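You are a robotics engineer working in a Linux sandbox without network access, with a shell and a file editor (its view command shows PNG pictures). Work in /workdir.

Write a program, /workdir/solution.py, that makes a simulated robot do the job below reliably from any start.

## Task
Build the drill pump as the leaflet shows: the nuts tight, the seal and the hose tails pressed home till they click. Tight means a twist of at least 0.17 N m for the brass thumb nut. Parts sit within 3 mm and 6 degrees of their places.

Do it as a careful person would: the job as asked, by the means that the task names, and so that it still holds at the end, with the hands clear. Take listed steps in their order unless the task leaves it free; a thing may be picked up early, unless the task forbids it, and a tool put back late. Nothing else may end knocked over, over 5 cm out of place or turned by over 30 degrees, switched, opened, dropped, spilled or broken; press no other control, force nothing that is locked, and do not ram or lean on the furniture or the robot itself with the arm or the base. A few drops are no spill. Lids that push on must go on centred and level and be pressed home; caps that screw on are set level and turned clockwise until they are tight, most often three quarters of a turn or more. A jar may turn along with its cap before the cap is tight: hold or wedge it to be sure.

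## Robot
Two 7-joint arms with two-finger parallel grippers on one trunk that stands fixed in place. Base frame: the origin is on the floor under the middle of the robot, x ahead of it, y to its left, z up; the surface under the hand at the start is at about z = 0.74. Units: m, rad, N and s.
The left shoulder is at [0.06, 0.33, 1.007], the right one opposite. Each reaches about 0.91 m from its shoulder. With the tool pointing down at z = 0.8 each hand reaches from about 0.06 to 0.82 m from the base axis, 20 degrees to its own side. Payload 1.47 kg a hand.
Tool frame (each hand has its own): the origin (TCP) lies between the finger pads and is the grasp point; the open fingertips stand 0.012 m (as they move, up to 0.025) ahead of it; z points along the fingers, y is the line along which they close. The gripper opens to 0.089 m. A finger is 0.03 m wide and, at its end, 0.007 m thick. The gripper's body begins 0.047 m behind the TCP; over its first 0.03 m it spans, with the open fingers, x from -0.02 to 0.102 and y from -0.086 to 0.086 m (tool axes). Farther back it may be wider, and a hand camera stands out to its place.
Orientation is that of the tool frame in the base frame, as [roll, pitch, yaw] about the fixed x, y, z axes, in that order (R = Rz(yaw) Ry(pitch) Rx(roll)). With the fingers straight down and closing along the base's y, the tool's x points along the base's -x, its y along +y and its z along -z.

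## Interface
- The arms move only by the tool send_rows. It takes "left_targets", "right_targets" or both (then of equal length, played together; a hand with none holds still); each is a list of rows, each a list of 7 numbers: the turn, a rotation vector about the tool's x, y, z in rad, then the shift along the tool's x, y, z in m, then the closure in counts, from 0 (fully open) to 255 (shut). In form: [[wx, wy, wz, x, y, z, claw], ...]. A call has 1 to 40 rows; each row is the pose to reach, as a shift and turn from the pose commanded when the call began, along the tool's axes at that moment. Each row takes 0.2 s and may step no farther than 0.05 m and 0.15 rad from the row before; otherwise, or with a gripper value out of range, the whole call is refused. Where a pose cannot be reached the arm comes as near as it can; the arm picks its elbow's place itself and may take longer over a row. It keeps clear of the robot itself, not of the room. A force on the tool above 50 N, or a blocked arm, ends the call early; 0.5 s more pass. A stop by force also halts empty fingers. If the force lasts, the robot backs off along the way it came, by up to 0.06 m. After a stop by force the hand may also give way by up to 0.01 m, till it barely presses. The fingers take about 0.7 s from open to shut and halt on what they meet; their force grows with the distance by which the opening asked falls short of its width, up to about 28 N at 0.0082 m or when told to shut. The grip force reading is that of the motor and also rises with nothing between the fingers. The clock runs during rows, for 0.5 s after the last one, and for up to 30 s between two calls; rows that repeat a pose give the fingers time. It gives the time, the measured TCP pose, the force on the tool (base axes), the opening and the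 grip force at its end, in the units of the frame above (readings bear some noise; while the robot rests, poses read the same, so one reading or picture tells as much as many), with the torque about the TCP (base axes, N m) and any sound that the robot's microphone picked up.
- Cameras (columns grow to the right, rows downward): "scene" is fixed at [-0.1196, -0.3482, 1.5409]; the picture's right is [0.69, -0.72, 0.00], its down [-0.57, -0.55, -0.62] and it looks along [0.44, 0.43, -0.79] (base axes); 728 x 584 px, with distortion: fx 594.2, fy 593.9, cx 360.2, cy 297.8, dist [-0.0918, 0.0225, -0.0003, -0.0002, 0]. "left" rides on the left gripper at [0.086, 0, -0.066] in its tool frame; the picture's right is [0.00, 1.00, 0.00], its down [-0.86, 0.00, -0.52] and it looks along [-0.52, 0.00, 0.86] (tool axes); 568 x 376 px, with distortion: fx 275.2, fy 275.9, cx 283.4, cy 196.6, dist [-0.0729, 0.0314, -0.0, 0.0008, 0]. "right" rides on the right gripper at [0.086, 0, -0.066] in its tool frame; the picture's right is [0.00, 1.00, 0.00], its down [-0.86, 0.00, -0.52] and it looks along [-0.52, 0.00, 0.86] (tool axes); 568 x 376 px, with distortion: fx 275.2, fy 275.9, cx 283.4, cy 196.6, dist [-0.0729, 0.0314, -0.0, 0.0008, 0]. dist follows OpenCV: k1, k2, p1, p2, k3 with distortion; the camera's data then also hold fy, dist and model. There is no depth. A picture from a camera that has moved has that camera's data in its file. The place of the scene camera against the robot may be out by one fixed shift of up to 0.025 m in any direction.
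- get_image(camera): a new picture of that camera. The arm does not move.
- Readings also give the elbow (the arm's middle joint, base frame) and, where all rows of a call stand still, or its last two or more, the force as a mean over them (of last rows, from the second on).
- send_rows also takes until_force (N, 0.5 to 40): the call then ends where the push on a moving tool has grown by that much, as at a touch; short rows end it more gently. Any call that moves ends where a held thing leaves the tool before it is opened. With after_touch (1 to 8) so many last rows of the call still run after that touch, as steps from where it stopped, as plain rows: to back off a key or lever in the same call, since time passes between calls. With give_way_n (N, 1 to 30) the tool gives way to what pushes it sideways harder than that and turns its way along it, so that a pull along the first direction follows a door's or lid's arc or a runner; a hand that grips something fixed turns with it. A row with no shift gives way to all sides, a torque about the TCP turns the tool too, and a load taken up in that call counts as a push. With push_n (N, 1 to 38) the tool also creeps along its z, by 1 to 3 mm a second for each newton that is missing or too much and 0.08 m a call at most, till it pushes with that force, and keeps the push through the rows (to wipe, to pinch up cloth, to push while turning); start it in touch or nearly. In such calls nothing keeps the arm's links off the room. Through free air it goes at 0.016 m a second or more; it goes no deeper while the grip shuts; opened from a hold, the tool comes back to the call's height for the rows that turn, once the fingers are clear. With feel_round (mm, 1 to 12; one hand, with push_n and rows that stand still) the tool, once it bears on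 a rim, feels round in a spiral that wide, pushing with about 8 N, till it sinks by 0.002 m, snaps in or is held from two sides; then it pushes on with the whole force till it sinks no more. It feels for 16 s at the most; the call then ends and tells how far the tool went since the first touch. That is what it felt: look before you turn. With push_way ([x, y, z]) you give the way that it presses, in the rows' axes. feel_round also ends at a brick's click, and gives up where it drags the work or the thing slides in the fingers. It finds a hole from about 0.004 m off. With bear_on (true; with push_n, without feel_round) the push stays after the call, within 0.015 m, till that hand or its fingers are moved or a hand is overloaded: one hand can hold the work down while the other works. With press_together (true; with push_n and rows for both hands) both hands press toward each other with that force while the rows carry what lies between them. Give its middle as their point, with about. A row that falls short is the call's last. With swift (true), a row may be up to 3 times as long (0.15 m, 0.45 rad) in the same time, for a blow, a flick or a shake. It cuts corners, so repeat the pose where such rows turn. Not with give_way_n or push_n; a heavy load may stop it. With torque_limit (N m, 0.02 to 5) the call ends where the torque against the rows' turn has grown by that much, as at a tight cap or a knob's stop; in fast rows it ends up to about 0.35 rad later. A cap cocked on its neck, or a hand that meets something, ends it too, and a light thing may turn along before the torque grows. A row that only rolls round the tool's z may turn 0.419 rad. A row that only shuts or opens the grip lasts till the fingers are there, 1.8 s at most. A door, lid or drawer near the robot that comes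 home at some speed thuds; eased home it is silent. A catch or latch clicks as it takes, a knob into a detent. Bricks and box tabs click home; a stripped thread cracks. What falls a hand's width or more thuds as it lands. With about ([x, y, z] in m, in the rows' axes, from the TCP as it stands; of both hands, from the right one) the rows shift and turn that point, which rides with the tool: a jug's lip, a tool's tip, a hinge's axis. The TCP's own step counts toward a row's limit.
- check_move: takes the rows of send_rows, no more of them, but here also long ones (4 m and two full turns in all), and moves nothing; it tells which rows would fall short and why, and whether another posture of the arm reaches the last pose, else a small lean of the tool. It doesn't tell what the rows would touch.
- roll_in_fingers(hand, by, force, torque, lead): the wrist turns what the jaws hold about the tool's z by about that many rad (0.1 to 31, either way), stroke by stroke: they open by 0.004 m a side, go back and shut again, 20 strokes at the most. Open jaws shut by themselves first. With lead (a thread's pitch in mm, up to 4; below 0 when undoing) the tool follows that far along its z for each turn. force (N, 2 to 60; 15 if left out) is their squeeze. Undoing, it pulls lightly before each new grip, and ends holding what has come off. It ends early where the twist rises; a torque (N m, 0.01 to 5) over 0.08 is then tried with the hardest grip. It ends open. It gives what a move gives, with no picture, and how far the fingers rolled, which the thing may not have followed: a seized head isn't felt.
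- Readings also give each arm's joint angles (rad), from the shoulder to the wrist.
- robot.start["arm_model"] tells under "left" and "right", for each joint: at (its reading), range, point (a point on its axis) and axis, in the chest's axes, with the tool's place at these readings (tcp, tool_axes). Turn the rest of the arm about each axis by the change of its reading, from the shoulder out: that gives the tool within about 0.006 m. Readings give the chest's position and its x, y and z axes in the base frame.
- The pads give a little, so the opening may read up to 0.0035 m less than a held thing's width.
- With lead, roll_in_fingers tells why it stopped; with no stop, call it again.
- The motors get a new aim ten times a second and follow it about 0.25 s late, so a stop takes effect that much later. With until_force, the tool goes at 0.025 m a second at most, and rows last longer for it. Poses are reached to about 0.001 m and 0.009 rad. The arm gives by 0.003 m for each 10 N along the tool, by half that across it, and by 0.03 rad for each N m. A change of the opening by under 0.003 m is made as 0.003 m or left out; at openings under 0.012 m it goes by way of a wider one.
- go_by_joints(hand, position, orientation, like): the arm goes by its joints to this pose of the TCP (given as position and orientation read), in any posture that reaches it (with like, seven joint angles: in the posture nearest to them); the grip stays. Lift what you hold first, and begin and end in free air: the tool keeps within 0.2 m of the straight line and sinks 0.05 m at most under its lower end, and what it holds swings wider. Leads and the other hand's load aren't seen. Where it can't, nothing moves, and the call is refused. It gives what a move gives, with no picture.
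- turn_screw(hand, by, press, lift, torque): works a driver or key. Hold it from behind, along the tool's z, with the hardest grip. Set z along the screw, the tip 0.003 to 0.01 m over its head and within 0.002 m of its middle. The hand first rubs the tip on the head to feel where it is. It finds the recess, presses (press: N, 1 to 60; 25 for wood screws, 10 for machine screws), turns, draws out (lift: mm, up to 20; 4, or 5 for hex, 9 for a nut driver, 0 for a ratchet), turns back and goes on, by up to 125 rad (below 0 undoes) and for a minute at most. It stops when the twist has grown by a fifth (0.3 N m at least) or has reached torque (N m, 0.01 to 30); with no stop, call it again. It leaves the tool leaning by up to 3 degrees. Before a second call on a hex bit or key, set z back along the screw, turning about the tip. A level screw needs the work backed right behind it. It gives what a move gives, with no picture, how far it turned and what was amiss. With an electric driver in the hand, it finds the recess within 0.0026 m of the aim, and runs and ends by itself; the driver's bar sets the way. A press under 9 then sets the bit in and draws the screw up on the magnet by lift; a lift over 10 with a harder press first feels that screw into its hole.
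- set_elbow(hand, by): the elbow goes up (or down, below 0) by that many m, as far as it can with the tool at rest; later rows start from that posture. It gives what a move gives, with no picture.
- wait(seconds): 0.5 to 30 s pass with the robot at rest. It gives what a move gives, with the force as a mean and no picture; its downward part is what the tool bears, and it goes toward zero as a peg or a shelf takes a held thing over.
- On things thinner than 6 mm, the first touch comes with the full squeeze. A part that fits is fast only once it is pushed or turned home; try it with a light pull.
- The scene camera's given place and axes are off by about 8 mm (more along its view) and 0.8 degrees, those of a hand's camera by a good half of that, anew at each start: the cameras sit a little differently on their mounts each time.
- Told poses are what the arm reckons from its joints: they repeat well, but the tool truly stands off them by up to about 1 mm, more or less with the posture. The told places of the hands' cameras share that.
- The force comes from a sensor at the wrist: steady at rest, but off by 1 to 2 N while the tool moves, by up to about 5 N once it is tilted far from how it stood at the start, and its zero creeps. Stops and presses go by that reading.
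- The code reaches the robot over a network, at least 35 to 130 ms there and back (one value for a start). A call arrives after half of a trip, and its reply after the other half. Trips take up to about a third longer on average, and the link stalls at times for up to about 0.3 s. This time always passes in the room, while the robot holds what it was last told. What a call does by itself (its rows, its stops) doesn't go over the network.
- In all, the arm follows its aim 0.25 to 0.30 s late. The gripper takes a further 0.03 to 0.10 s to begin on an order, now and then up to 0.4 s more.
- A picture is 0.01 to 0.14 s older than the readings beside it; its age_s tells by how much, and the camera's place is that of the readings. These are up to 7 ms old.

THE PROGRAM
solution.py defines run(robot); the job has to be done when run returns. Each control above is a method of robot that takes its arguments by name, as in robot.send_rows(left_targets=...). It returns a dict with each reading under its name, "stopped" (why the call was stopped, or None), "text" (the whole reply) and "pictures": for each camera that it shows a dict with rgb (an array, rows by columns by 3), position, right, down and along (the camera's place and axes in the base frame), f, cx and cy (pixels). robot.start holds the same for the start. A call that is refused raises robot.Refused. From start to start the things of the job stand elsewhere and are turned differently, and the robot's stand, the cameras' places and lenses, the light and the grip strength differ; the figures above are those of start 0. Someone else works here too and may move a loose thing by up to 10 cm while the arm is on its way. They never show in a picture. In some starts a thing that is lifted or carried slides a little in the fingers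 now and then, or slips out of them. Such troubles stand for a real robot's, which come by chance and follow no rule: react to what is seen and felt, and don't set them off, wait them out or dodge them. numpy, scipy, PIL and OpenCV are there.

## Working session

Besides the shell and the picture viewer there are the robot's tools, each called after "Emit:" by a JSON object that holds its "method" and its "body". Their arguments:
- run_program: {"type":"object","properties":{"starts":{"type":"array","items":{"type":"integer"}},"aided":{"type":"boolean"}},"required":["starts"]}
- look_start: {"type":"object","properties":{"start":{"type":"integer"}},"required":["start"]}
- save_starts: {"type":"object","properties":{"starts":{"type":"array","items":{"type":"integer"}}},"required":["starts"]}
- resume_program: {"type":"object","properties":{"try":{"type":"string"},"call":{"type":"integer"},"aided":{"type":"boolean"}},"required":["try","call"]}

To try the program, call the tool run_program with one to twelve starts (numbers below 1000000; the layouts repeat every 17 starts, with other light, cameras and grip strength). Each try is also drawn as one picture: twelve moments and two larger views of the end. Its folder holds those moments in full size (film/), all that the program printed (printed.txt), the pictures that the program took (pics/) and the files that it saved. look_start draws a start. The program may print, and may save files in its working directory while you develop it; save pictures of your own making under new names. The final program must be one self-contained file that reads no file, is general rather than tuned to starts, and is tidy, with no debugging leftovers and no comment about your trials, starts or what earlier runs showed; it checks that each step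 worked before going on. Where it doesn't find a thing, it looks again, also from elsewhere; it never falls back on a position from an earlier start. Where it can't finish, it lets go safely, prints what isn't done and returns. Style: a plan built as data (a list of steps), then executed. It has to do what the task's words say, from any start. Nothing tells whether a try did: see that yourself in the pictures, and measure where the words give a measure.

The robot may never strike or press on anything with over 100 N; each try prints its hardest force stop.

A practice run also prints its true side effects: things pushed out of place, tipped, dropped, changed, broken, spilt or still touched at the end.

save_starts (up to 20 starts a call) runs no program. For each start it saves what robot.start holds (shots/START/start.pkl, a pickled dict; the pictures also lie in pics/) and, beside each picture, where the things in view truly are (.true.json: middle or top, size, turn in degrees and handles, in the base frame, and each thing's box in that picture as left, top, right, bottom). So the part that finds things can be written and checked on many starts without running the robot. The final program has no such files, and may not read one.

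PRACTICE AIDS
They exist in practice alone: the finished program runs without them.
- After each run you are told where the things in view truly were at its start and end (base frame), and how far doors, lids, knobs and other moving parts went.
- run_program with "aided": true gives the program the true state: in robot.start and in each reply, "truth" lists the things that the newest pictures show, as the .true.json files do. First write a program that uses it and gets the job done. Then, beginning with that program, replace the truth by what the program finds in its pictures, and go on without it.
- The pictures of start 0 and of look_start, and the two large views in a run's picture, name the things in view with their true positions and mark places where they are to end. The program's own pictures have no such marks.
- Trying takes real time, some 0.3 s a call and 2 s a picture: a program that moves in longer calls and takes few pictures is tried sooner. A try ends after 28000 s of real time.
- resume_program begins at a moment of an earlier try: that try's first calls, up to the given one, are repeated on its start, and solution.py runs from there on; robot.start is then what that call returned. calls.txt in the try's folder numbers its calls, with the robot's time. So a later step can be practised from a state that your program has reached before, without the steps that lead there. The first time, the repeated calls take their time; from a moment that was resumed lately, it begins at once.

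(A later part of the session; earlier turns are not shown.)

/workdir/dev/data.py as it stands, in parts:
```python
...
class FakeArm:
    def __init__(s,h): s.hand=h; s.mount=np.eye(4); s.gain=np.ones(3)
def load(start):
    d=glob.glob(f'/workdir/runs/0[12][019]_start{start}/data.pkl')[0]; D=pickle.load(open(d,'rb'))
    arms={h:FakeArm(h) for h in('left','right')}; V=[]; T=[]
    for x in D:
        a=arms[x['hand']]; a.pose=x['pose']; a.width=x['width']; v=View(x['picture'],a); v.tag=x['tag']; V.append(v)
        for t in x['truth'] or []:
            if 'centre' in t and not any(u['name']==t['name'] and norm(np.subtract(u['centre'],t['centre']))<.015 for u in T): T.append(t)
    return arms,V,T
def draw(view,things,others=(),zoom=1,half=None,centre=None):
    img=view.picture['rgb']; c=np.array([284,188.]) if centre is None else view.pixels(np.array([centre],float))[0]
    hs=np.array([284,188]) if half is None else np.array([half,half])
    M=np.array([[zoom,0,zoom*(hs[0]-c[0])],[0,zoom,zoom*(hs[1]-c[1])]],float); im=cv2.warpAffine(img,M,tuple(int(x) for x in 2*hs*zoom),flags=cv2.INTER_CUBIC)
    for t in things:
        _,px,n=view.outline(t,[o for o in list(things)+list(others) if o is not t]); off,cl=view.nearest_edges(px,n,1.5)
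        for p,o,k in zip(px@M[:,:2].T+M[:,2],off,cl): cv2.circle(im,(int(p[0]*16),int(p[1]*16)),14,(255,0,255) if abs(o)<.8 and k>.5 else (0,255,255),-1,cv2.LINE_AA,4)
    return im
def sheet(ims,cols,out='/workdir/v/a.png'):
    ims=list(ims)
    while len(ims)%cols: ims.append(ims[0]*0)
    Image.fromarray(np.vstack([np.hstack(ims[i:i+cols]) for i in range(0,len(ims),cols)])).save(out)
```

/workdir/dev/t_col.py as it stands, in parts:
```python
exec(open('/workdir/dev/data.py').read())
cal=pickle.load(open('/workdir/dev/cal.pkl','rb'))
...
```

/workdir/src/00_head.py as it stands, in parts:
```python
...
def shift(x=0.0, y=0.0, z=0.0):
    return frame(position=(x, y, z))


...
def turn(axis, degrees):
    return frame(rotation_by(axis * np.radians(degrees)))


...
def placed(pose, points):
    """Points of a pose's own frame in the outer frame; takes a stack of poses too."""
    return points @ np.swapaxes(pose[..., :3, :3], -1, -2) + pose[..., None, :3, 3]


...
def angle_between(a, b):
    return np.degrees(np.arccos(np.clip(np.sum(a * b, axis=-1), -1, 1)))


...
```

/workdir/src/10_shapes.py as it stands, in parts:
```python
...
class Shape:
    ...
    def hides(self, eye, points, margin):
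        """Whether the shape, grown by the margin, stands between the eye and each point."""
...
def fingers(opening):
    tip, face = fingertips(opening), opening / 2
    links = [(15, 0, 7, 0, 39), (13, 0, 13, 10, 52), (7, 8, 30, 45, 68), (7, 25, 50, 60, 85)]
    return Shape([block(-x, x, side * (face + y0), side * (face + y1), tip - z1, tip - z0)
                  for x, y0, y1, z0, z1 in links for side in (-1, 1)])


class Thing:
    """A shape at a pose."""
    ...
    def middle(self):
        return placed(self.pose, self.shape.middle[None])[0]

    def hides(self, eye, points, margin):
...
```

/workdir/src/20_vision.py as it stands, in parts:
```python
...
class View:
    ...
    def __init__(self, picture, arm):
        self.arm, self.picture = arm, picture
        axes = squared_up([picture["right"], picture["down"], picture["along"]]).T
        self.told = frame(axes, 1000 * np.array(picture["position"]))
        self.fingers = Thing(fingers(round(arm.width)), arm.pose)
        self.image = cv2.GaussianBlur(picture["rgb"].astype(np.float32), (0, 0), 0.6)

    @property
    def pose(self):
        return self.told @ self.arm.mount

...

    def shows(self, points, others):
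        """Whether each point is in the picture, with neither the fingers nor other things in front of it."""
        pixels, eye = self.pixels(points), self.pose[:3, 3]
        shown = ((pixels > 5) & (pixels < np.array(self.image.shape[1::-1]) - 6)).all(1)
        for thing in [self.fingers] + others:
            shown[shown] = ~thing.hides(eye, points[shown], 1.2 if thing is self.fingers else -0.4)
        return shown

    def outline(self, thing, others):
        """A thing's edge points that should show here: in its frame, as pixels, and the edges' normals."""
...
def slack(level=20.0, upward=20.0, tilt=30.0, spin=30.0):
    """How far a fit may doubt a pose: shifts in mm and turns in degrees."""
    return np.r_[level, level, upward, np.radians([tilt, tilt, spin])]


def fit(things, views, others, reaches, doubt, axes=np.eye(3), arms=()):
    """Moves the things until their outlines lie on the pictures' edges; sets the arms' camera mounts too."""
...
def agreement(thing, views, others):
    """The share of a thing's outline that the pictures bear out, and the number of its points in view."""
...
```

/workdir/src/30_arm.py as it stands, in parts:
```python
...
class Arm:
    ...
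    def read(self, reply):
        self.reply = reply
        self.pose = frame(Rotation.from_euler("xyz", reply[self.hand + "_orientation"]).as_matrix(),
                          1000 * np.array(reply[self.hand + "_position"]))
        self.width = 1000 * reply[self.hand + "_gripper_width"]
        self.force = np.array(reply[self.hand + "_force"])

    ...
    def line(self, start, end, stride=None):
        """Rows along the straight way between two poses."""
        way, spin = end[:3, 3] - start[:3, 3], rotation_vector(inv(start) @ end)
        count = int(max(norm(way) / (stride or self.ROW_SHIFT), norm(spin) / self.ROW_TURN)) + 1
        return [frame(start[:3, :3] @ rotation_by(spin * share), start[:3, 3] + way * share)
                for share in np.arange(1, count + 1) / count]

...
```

View /workdir/v/a.png

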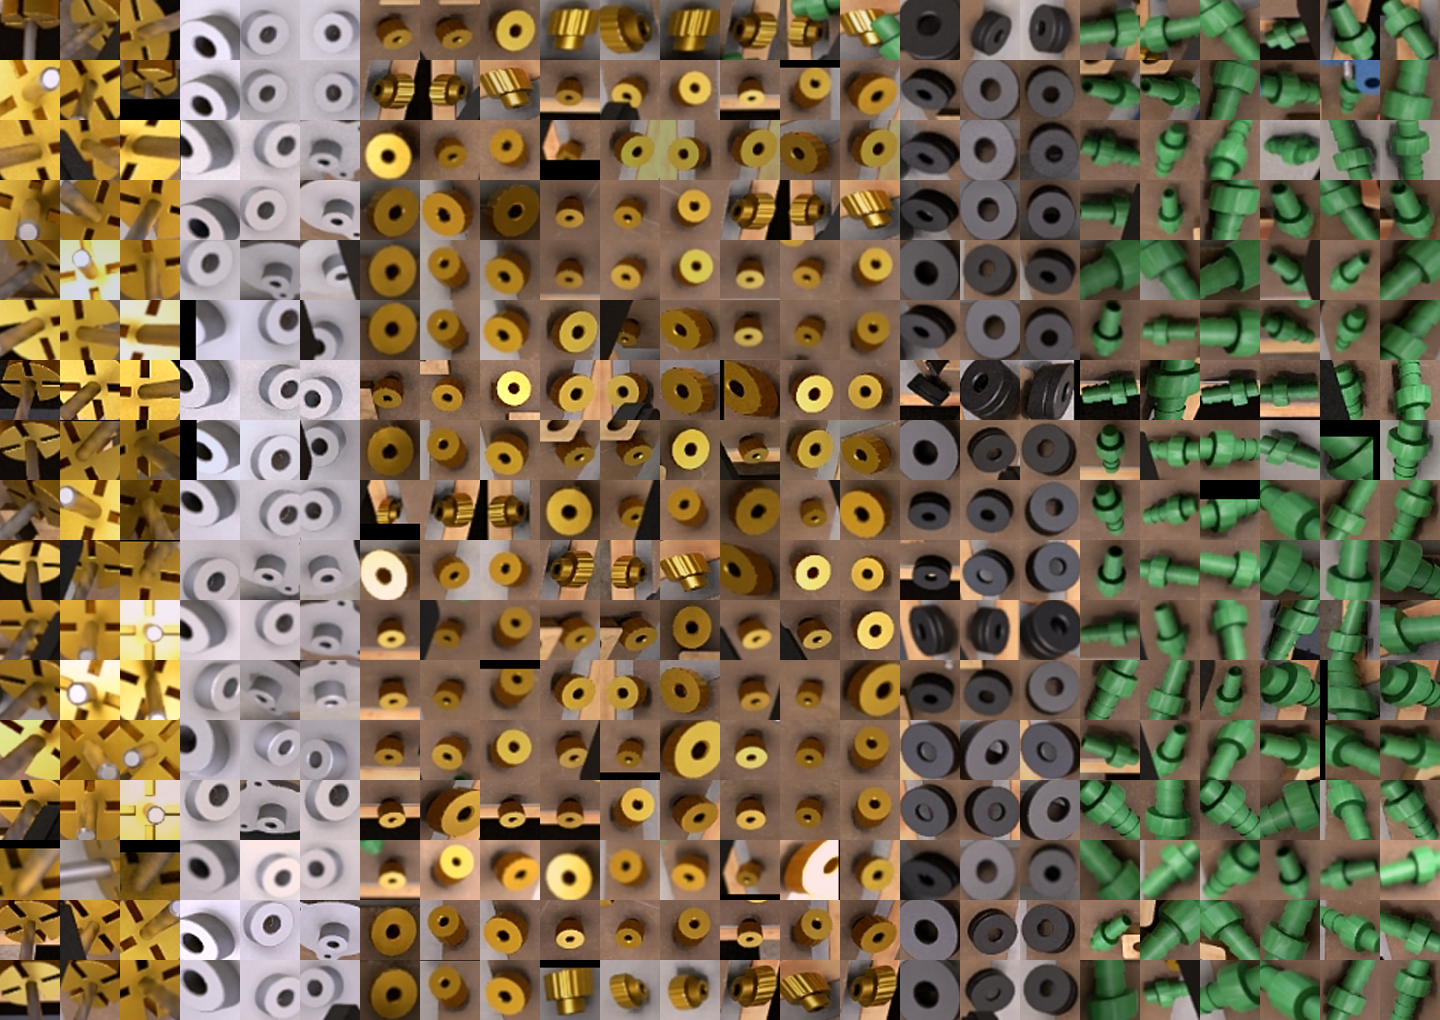

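```bash
cd /workdir && python3 - <<'E'
p='/workdir/src/20_vision.py'; s=open(p).read()
s=s.replace('''        self.fingers = Thing(fingers(round(arm.width)), arm.pose)
        self.image = cv2.GaussianBlur(picture["rgb"].astype(np.float32), (0, 0), 0.6)
''','''        self.image = cv2.GaussianBlur(picture["rgb"].astype(np.float32), (0, 0), 0.6)
        self.fingers = Thing(fingers(round(arm.width)), arm.pose)
        self.masks = {}
''')
s=s.replace('''    def shows(self, points, others):
        """Whether each point is in the picture, with neither the fingers nor other things in front of it."""
        pixels, eye = self.pixels(points), self.pose[:3, 3]
        shown = ((pixels > 5) & (pixels < np.array(self.image.shape[1::-1]) - 6)).all(1)
        for thing in [self.fingers] + others:
            shown[shown] = ~thing.hides(eye, points[shown], 1.2 if thing is self.fingers else -0.4)
        return shown
''','''    def at(self, image, pixels):
        """An image's values at the pixels; those outside it read its border."""
        return image[np.clip(np.rint(pixels[..., 1]).astype(int), 0, image.shape[0] - 1),
                     np.clip(np.rint(pixels[..., 0]).astype(int), 0, image.shape[1] - 1)]

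    def beside(self, things):
        """An image that is true away from the things and from the picture's border."""
        mask = np.zeros(self.image.shape[:2], np.uint8)
        mask[2:-2, 2:-2] = 1
        for thing in things:
            for hull in thing.shape.hulls:
                cv2.fillConvexPoly(mask, cv2.convexHull(self.pixels(placed(thing.pose, hull)).astype(np.int32)), 0)
        return cv2.erode(mask, np.ones((7, 7), np.uint8)) > 0

    def shows(self, points, others=()):
        """Whether each point is in the picture, with neither the fingers nor other things in front of it."""
        key = self.arm.mount.round(0).tobytes()
        if key not in self.masks:
            self.masks = {key: self.beside([self.fingers])}
        shown = self.at(self.masks[key], self.pixels(points))
        for thing in others:
            shown[shown] = ~thing.hides(self.pose[:3, 3], points[shown], -0.4)
        return shown

    def coloured(self, colour):
        """An image of how well each pixel has a colour (0 to 1)."""
        return colour(*np.moveaxis(self.image * self.arm.white_balance.astype(np.float32) + 4, 2, 0))

    def grain(self):
        """An image of complex numbers: the edges' strength (up to 1) at twice the angle of their normal."""
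        slope = cv2.Sobel(self.image, -1, 1, 0) / 8 + 1j * cv2.Sobel(self.image, -1, 0, 1) / 8
        return ndimage.gaussian_filter(np.sum(slope ** 2, 2) / (np.sum(abs(slope) ** 2, 2) + 60), 1.0)
''')
s+='''def ramp(value, low, high):
    return np.clip((value - low) / (high - low), 0, 1)


def blue(r, g, b):
    return ramp(b / r, 1.2, 1.5)


def green(r, g, b):
    return ramp(g / np.maximum(r, b), 1.1, 1.3)


def red(r, g, b):
    return ramp(r / g, 1.5, 1.9) * ramp(b / g, 0.55, 0.75)


def brass(r, g, b):
    return ramp(b / g, 0.62, 0.42) * ramp(r / g, 0.85, 0.95)


def dark(r, g, b):
    return ramp(b / r, 0.75, 0.9) * ramp(b / r, 1.5, 1.3) * ramp(g, 125, 85)


def pale(r, g, b):
    return ramp(b / r, 0.85, 0.97) * ramp(b / r, 1.3, 1.15) * ramp(g, 120, 190)


def wooden(r, g, b):
    return ramp(b / r, 0.85, 0.7)


BOARD_COLOUR = np.array([135.0, 105.0, 85.0])


def attitudes(tilts, spins=(0,)):
    """Ways for a thing to lie: every tilt towards all sides, with every spin about its own axis."""
    found = []
    for tilt in tilts:
        bearings = np.linspace(0, 360, 1 + int(22 * np.sin(np.radians(tilt))), endpoint=False)
        found += [turn(Z, bearing) @ turn(Y, tilt) @ turn(Z, spin) for bearing in bearings for spin in spins]
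    return found


def likely_places(kind, views, alike, grid):
    """The points of a grid (heights, rows, columns) that show a patch of the kind's colour, best first."""
    points = grid.reshape(-1, 3)
    votes, count = 0, 0.5
    for view in views:
        shown = view.shows(points)
        votes = votes + shown * view.at(view.coloured(kind.colour) * view.beside(alike), view.pixels(points))
        count = count + shown
    share = (votes / count).reshape(grid.shape[:3])
    cells = kind.shape.radius / norm(grid[0, 0, 1] - grid[0, 0, 0])
    patch = (ndimage.gaussian_filter(share, (0, cells / 2.5, cells / 2.5), mode="nearest")
             - 0.7 * ndimage.gaussian_filter(share, (0, cells, cells), mode="nearest"))
    peaks = (patch == ndimage.maximum_filter(patch, (9, int(1.5 * cells), int(1.5 * cells)))) & (patch > 0.03)
    return grid[peaks][np.argsort(-patch[peaks])]


def search(kind, views, others, seed, span, floors):
    """The pose that best explains the pictures near a seed, resting at about one of the floor heights."""
    steps = np.arange(-span, span + 1, 2.0)
    grid = np.array(list(product(seed[0] + steps, seed[1] + steps, floors)))
    cues = [(view, view.grain(), cv2.blur(view.coloured(kind.colour), (3, 3)),
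             view.pixels(grid)[:, None] - view.pixels(grid.mean(0)[None])) for view in views]
    guesses = []
    for attitude in kind.attitudes:
        corners = placed(attitude, kind.shape.corners)
        resting = shift(*-placed(attitude, kind.shape.middle[None])[0, :2], -corners[:, 2].min()) @ attitude
        thing, score = Thing(kind.shape, shift(*grid.mean(0)) @ resting), np.zeros(len(grid))
        for view, grain, colour, moves in cues:
            _, pixels, normals = view.outline(thing, [])
            every = slice(None, None, 1 + len(pixels) // 120)
            wanted = (normals[every, 0] - 1j * normals[every, 1]) ** 2
            score += (view.at(grain, pixels[every] + moves) @ wanted).real / (len(wanted) + 10)
            core = view.pixels(placed(thing.pose, kind.shape.core[::1 + len(kind.shape.core) // 30]))
            score += 0.4 * view.at(colour, core + moves).mean(1)
        guesses.append((score.max(), Thing(kind.shape, shift(*grid[score.argmax()]) @ resting)))
    guesses = [thing for _, thing in sorted(guesses, key=lambda guess: -guess[0])[:5]]
    for thing in guesses:
        fit([thing], views, others, (4, 3, 2, 1.5), slack(10, 5, 15, 15))
    shares = [agreement(thing, views, others) for thing in guesses]
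    best = np.argmax([(share - 0.45) * np.sqrt(count) for share, count in shares])
    return guesses[best].pose, shares[best][0]


'''
open(p,'w').write(s)
p='/workdir/dev/data.py'; s=open(p).read(); s=s.replace("s.gain=np.ones(3)","s.white_balance=np.ones(3)"); open(p,'w').write(s)
E
cat > dev/t_find.py <<'E'
exec(open('/workdir/dev/data.py').read())
K=namedtuple('K','name shape colour attitudes')
KINDS=[K('rotor',ROTOR,brass,attitudes((0,18,38),(0,30,60))),K('cover',COVER,pale,attitudes((0,),range(0,120,10))+attitudes((13,),range(0,120,20))),K('seal',SEAL,dark,attitudes((0,33,90,180)))]+[K('tail',TAIL,green,attitudes((0,90,103)))]*2+[K('nut',NUT,brass,attitudes((0,90,125,180)))]*3
cal=pickle.load(open('/workdir/dev/cal.pkl','rb')); out={}
for s in map(int,sys.argv[1:]):
    arms,V,T=load(s); body,board,m=cal[s]; S=[v for v in V if v.tag in('first','survey')]
    known=[Thing(BODY,body),Thing(BOARD,board)]; line=''; t0=time.time()
    for h in m: arms[h].mount=m[h]
    g=placed(board,np.array(list(product(np.arange(-150,151,15),np.arange(-270,271,15),[0.]))))
    for h in m: arms[h].white_balance=BOARD_COLOUR/np.median(np.vstack([v.at(v.image,v.pixels(g[v.shows(g,known)])) for v in S if v.arm.hand==h]),0)
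    grid=placed(board,np.stack(np.meshgrid([8.,30,55],np.arange(-330,331,3.),np.arange(-200,281,3.),indexing='ij')[::-1],-1))
    found=[]
    for k in KINDS:
        seeds=likely_places(k,S,[t for t in found if t.kind.colour is k.colour],grid); res=[]
        for i,seed in enumerate(seeds[:4]):
            vs=sorted([v for v in S if v.shows(seed[None],known)[0]],key=lambda v:norm(v.pose[:3,3]-seed))[:4]
            P,sh=search(k,vs,known+found,seed,12 if k.shape.radius<35 else 20,752+np.array([-12,-6,0,5])); res.append((sh,i,P))
            if sh>0.65: break
        sh,i,P=max(res,key=lambda r:r[0]); t=Thing(k.shape,P); t.kind=k; found.append(t)
        c=placed(P,np.array([[0,0,k.shape.middle[2]]]))[0]; u=min([u for u in T if k.name in u['name']],key=lambda u:norm(1000*np.array(u['centre'])-c))
        e=c-1000*np.array(u['centre']); 
        line+='%s#%d %.2f%s e%.0f z%.0f t%.0f/%d; '%(k.name,i,sh,''.join('(%.2f)'%r[0] for r in res if r[1]!=i),norm(e[:2]),e[2],angle_between(P[:3,2],Z),u['tilt'])
    print(s,line,'%.0fs'%(time.time()-t0),flush=True)
    pickle.dump([(t.kind.name,t.pose) for t in found],open(f'/workdir/dev/found{s}.pkl','wb'))
E
export OMP_NUM_THREADS=1; python3 dev/t_find.py 18 19 20 21 22 23 24 25 26 > /tmp/a & python3 dev/t_find.py 27 28 29 30 31 32 33 34 > /tmp/b; wait; cat /tmp/a /tmp/b
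```

```text
18 rotor#0 0.73 e0 z-1 t17/17; cover#1 0.69(0.20) e6 z-1 t0/0; seal#0 0.74 e1 z-1 t30/31; tail#0 0.74 e0 z0 t89/90; tail#0 0.73 e1 z-0 t100/102; nut#0 0.87 e0 z0 t1/0; nut#0 0.83 e1 z1 t90/90; nut#0 0.76 e1 z-0 t88/90;  6s
19 rotor#0 0.80 e1 z-0 t0/0; cover#0 0.75 e6 z-0 t0/0; seal#0 0.75 e1 z0 t1/0; tail#0 0.78 e0 z0 t89/90; tail#0 0.74 e0 z1 t90/90; nut#0 0.83 e0 z-0 t1/0; nut#0 0.82 e0 z-0 t90/90; nut#0 0.87 e1 z0 t2/0;  5s
20 rotor#0 0.77 e2 z0 t0/0; cover#1 0.74(0.21) e6 z-1 t0/0; seal#1 0.74(0.42) e2 z0 t2/0; tail#0 0.69 e0 z-1 t101/102; tail#0 0.68 e1 z-1 t89/90; nut#0 0.75 e1 z-1 t2/0; nut#0 0.92 e2 z0 t0/0; nut#0 0.88 e2 z0 t1/0;  6s
21 rotor#0 0.59(0.10)(0.11)(0.22) e1 z-0 t0/0; cover#0 0.74 e8 z0 t0/0; seal#0 0.80 e1 z0 t1/0; tail#0 0.71 e1 z1 t88/90; tail#0 0.73 e0 z1 t90/90; nut#0 0.85 e1 z-0 t1/0; nut#0 0.78 e0 z-0 t88/90; nut#0 0.84 e0 z-0 t1/0;  8s
22 rotor#0 0.77 e0 z0 t18/18; cover#1 0.85(0.22) e8 z0 t0/0; seal#1 0.77(0.38) e0 z1 t2/0; tail#0 0.75 e0 z1 t89/90; tail#0 0.69 e1 z1 t88/90; nut#0 0.85 e0 z-0 t1/0; nut#0 0.87 e0 z0 t0/0; nut#0 0.90 e1 z0 t1/0;  6s
23 rotor#0 0.82 e2 z-0 t0/0; cover#2 0.69(0.18)(0.27) e9 z-0 t0/0; seal#2 0.71(0.31)(0.35) e3 z-2 t1/0; tail#0 0.73 e1 z-0 t88/90; tail#0 0.74 e1 z-0 t89/90; nut#0 0.69 e1 z-0 t1/0; nut#0 0.83 e1 z-1 t1/0; nut#0 0.82 e1 z-0 t1/0;  7s
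24 rotor#0 0.75 e1 z2 t0/0; cover#0 0.75 e8 z1 t1/0; seal#0 0.77 e1 z2 t33/34; tail#0 0.73 e1 z1 t89/90; tail#0 0.68 e1 z2 t88/90; nut#0 0.86 e1 z0 t0/0; nut#0 0.85 e1 z-0 t0/0; nut#0 0.84 e1 z1 t1/0;  5s
25 rotor#0 0.82 e1 z-1 t0/0; cover#2 0.72(0.22)(0.25) e6 z-0 t0/0; seal#0 0.79 e1 z0 t2/0; tail#0 0.65 e2 z0 t102/102; tail#0 0.66 e1 z-1 t91/90; nut#0 0.83 e1 z-0 t2/0; nut#0 0.83 e2 z-0 t2/0; nut#0 0.81 e2 z-1 t0/0;  7s
26 rotor#0 0.78 e0 z-1 t17/17; cover#0 0.77 e8 z-0 t0/0; seal#0 0.77 e1 z1 t1/0; tail#0 0.68 e0 z1 t89/90; tail#0 0.71 e0 z0 t90/90; nut#0 0.77 e1 z1 t1/0; nut#0 0.78 e0 z1 t2/0; nut#0 0.82 e0 z1 t89/90;  5s
27 rotor#0 0.75 e1 z1 t0/0; cover#1 0.82(0.22) e6 z0 t0/0; seal#0 0.88 e2 z0 t0/0; tail#1 0.72(0.65) e1 z1 t89/90; tail#0 0.65 e1 z1 t89/90; nut#0 0.87 e1 z1 t1/0; nut#0 0.75 e1 z0 t1/0; nut#0 0.84 e2 z1 t90/90;  7sTraceback (most recent call last):
  File "/workdir/dev/t_find.py", line 17, in <module>
    P,sh=search(k,vs,known+found,seed,12 if k.shape.radius<35 else 20,752+np.array([-12,-6,0,5])); res.append((sh,i,P))
         ~~~~~~^^^^^^^^^^^^^^^^^^^^^^^^^^^^^^^^^^^^^^^^^^^^^^^^^^^^^^^^^^^^^^^^^^^^^^^^^^^^^^^^^^
  File "/workdir/src/20_vision.py", line 228, in search
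    fit([thing], views, others, (4, 3, 2, 1.5), slack(10, 5, 15, 15))
    ~~~^^^^^^^^^^^^^^^^^^^^^^^^^^^^^^^^^^^^^^^^^^^^^^^^^^^^^^^^^^^^^^
  File "/workdir/src/20_vision.py", line 124, in fit
    slopes, offsets, clarity = map(np.concatenate, (slopes, offsets, clarity))
    ^^^^^^^^^^^^^^^^^^^^^^^^
ValueError: need at least one array to concatenate
```

```bash
cd /workdir && python3 - <<'E'
p='/workdir/dev/t_find.py'; s=open(p).read()
s=s.replace("            P,sh=search","            if not vs: continue\n            P,sh=search"); open(p,'w').write(s)
E
export OMP_NUM_THREADS=1; python3 dev/t_find.py 28 29 30 > /tmp/a & python3 dev/t_find.py 31 32 33 34 > /tmp/b; wait; cat /tmp/a /tmp/b
cat > dev/t_show.py <<'E'
exec(open('/workdir/dev/data.py').read())
cal=pickle.load(open('/workdir/dev/cal.pkl','rb')); SH=dict(rotor=ROTOR,cover=COVER,seal=SEAL,tail=TAIL,nut=NUT); ims=[]
for s in map(int,sys.argv[1:]):
    arms,V,T=load(s); body,board,m=cal[s]; known=[Thing(BODY,body),Thing(BOARD,board)]
    for h in m: arms[h].mount=m[h]
    F=[(n,Thing(SH[n],P)) for n,P in pickle.load(open(f'/workdir/dev/found{s}.pkl','rb'))]; al=known+[t for _,t in F]; line=''
    for n,t in F:
        vs=[v for v in V if n in v.tag and norm(v.fingers.pose[:2,3]-t.middle[:2])<50 and v.tag.startswith('near')]
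        if not vs: ims.append(ims[0]*0); continue
        v=min(vs,key=lambda v:norm(v.fingers.pose[:2,3]-t.middle[:2])); vs=[V[V.index(v)-1],v]; old=t.pose.copy()
        fit([t],vs,al,(4,3,2,1.5),slack(10,5,15,15)); a=[agreement(t,[w],al)[0] for w in vs]
        line+='%s %.2f/%.2f d%s t%.1f; '%(n,*a,np.round(t.middle-Thing(t.shape,old).middle,1),angle_between(t.pose[:3,2],Z))
        half=int(t.shape.radius*1.75)+4; ims.append(cv2.resize(draw(v,[t],al,zoom=110/half,half=half,centre=t.middle),(220,220)))
    print(s,line.replace('  ',' ').replace('[ ','['))
sheet(ims,8)
E
python3 dev/t_show.py 18 21 23 29 32
```

```text
28 rotor#1 0.21(0.20)(0.14) e428 z-6 t35/0; cover#0 0.72 e7 z0 t0/0; seal#0 0.70 e1 z-1 t32/33; tail#0 0.70 e0 z1 t89/90; tail#0 0.78 e1 z0 t101/102; nut#0 0.91 e1 z1 t0/0; nut#0 0.86 e1 z1 t1/0; nut#3 0.60(0.45) e73 z8 t124/0;  8s
29 rotor#0 0.76 e2 z0 t0/0; cover#3 0.77(0.23)(0.23)(0.28) e6 z-4 t14/14; seal#0 0.79 e1 z2 t2/0; tail#0 0.74 e1 z1 t101/102; tail#0 0.74 e1 z2 t106/107; nut#0 0.86 e1 z1 t1/0; nut#0 0.91 e1 z1 t1/0; nut#0 0.88 e1 z1 t1/0;  8s
30 rotor#0 0.63(0.13)(0.15)(0.23) e1 z-1 t0/0; cover#2 0.40(0.24)(0.20)(0.09) e328 z2 t14/12; seal#2 0.89(0.39)(0.26) e1 z-0 t1/0; tail#0 0.68 e1 z-1 t89/90; tail#0 0.73 e1 z-0 t89/90; nut#0 0.87 e1 z-1 t0/0; nut#0 0.87 e1 z-1 t0/0; nut#0 0.88 e1 z-1 t2/0;  13s
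31 rotor#2 0.33(0.21)(0.15) e215 z-4 t45/0; cover#0 0.88 e8 z-0 t0/0; seal#0 0.66 e466 z-3 t35/0; tail#0 0.74 e0 z0 t90/90; tail#0 0.72 e0 z1 t88/90; nut#0 0.89 e0 z1 t1/0; nut#0 0.85 e0 z-0 t0/0; nut#2 0.68(0.50) e264 z6 t123/0;  7s
32 rotor#0 0.47(0.26)(0.19)(0.18) e0 z-0 t37/39; cover#0 0.58(0.22)(0.29)(0.32) e5 z1 t0/0; seal#1 0.73(0.65) e195 z1 t33/0; tail#1 0.63(0.54)(0.40)(0.26) e2 z1 t89/90; tail#0 0.54(0.40)(0.26)(0.39) e1 z-0 t87/90; nut#1 0.78(0.56) e1 z2 t1/0; nut#1 0.77(0.56) e2 z0 t3/0; nut#1 0.60(0.56)(0.25) e230 z-11 t136/0;  16s
33 rotor#0 0.80 e1 z1 t0/0; cover#1 0.71(0.23) e6 z1 t0/0; seal#1 0.73(0.39) e0 z0 t4/0; tail#0 0.71 e1 z1 t90/90; tail#0 0.71 e0 z1 t88/90; nut#0 0.80 e1 z-0 t1/0; nut#0 0.87 e1 z0 t1/0; nut#0 0.83 e0 z1 t1/0;  7s
34 rotor#0 0.76 e1 z1 t0/0; cover#1 0.68(0.23) e6 z1 t0/0; seal#2 0.71(0.64)(0.35) e425 z4 t33/0; tail#0 0.67 e0 z0 t91/90; tail#0 0.71 e1 z1 t90/90; nut#0 0.67 e1 z-0 t2/0; nut#1 0.83(0.57) e2 z2 t89/90; nut#0 0.57(0.54)(0.46) e3 z0 t90/90;  9s
18 rotor 0.80/0.75 d[0.3 -0.6 0.1] t16.9; cover 0.80/0.76 d[-0.4 1.2 1.1] t0.2; seal 0.87/0.73 d[-0.2 0.5 0.2] t28.1; tail 0.71/0.71 d[1. -0.4 -0.5] t89.8; tail 0.68/0.76 d[0.7 -0.1 -0.9] t99.2; nut 0.96/0.89 d[0.7 -0.4 -0.9] t0.6; nut 0.90/0.78 d[0.  0. -1.6] t90.6; nut 0.93/0.72 d[0.6 -0.9 -0.3] t88.4; 
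21 rotor 0.51/0.68 d[-1. -0.3 -1. ] t0.5; cover 0.79/0.78 d[0.1 -0.3 -0.8] t0.5; seal 0.66/0.56 d[0.4 -1.1 -0.5] t1.5; tail 0.71/0.71 d[0.2 -0.4 -1. ] t91.9; tail 0.64/0.75 d[-0.1 0.2 0.5] t88.3; nut 0.90/0.86 d[0.3 -0.1 -0.2] t0.8; nut 0.89/0.88 d[-1.3 0. -0.5] t0.5; 
23 rotor 0.79/0.77 d[-1.8 -3.6 -0.8] t0.3; cover 0.72/0.77 d[-1.5 1.1 0.6] t0.3; seal 0.71/0.79 d[-2. -2.3 0.5] t1.8; tail 0.54/0.66 d[1.4 -1. -1.4] t92.9; tail 0.70/0.72 d[1. -0.3 -0.8] t90.0; nut 0.86/0.82 d[-0.7 0.5 0.1] t1.0; nut 0.80/0.79 d[0.3 -1.3 0.1] t0.7; nut 0.90/0.81 d[-0.9 -1.8 -0.7] t0.7; 
29 rotor 0.77/0.79 d[0.8 1.1 -0.1] t1.1; cover 0.85/0.73 d[0.5 -0.7 1.8] t14.1; seal 0.64/0.77 d[0.4 0.6 -1. ] t0.7; tail 0.64/0.74 d[-0.2 0.5 0.1] t100.5; tail 0.74/0.61 d[-1.8 0.2 -1.8] t106.2; nut 0.81/0.86 d[0.7 0.9 -0.4] t0.2; nut 0.91/0.84 d[-1.1 0.3 -1. ] t1.3; nut 0.91/0.82 d[0.  1.7 -0.6] t1.4; 
32 rotor 0.62/0.48 d[-0.9 -1.4 1. ] t38.2; cover 0.71/0.71 d[0.8 -0.9 -0.4] t0.3; tail 0.61/0.73 d[-0.  0.7 0.8] t87.1; tail 0.75/0.61 d[0.4 0.3 2.1] t91.8; nut 0.95/0.79 d[-1.9 0.1 -1.1] t1.2; nut 0.90/0.82 d[0.1 2.8 0. ] t1.0; 
```

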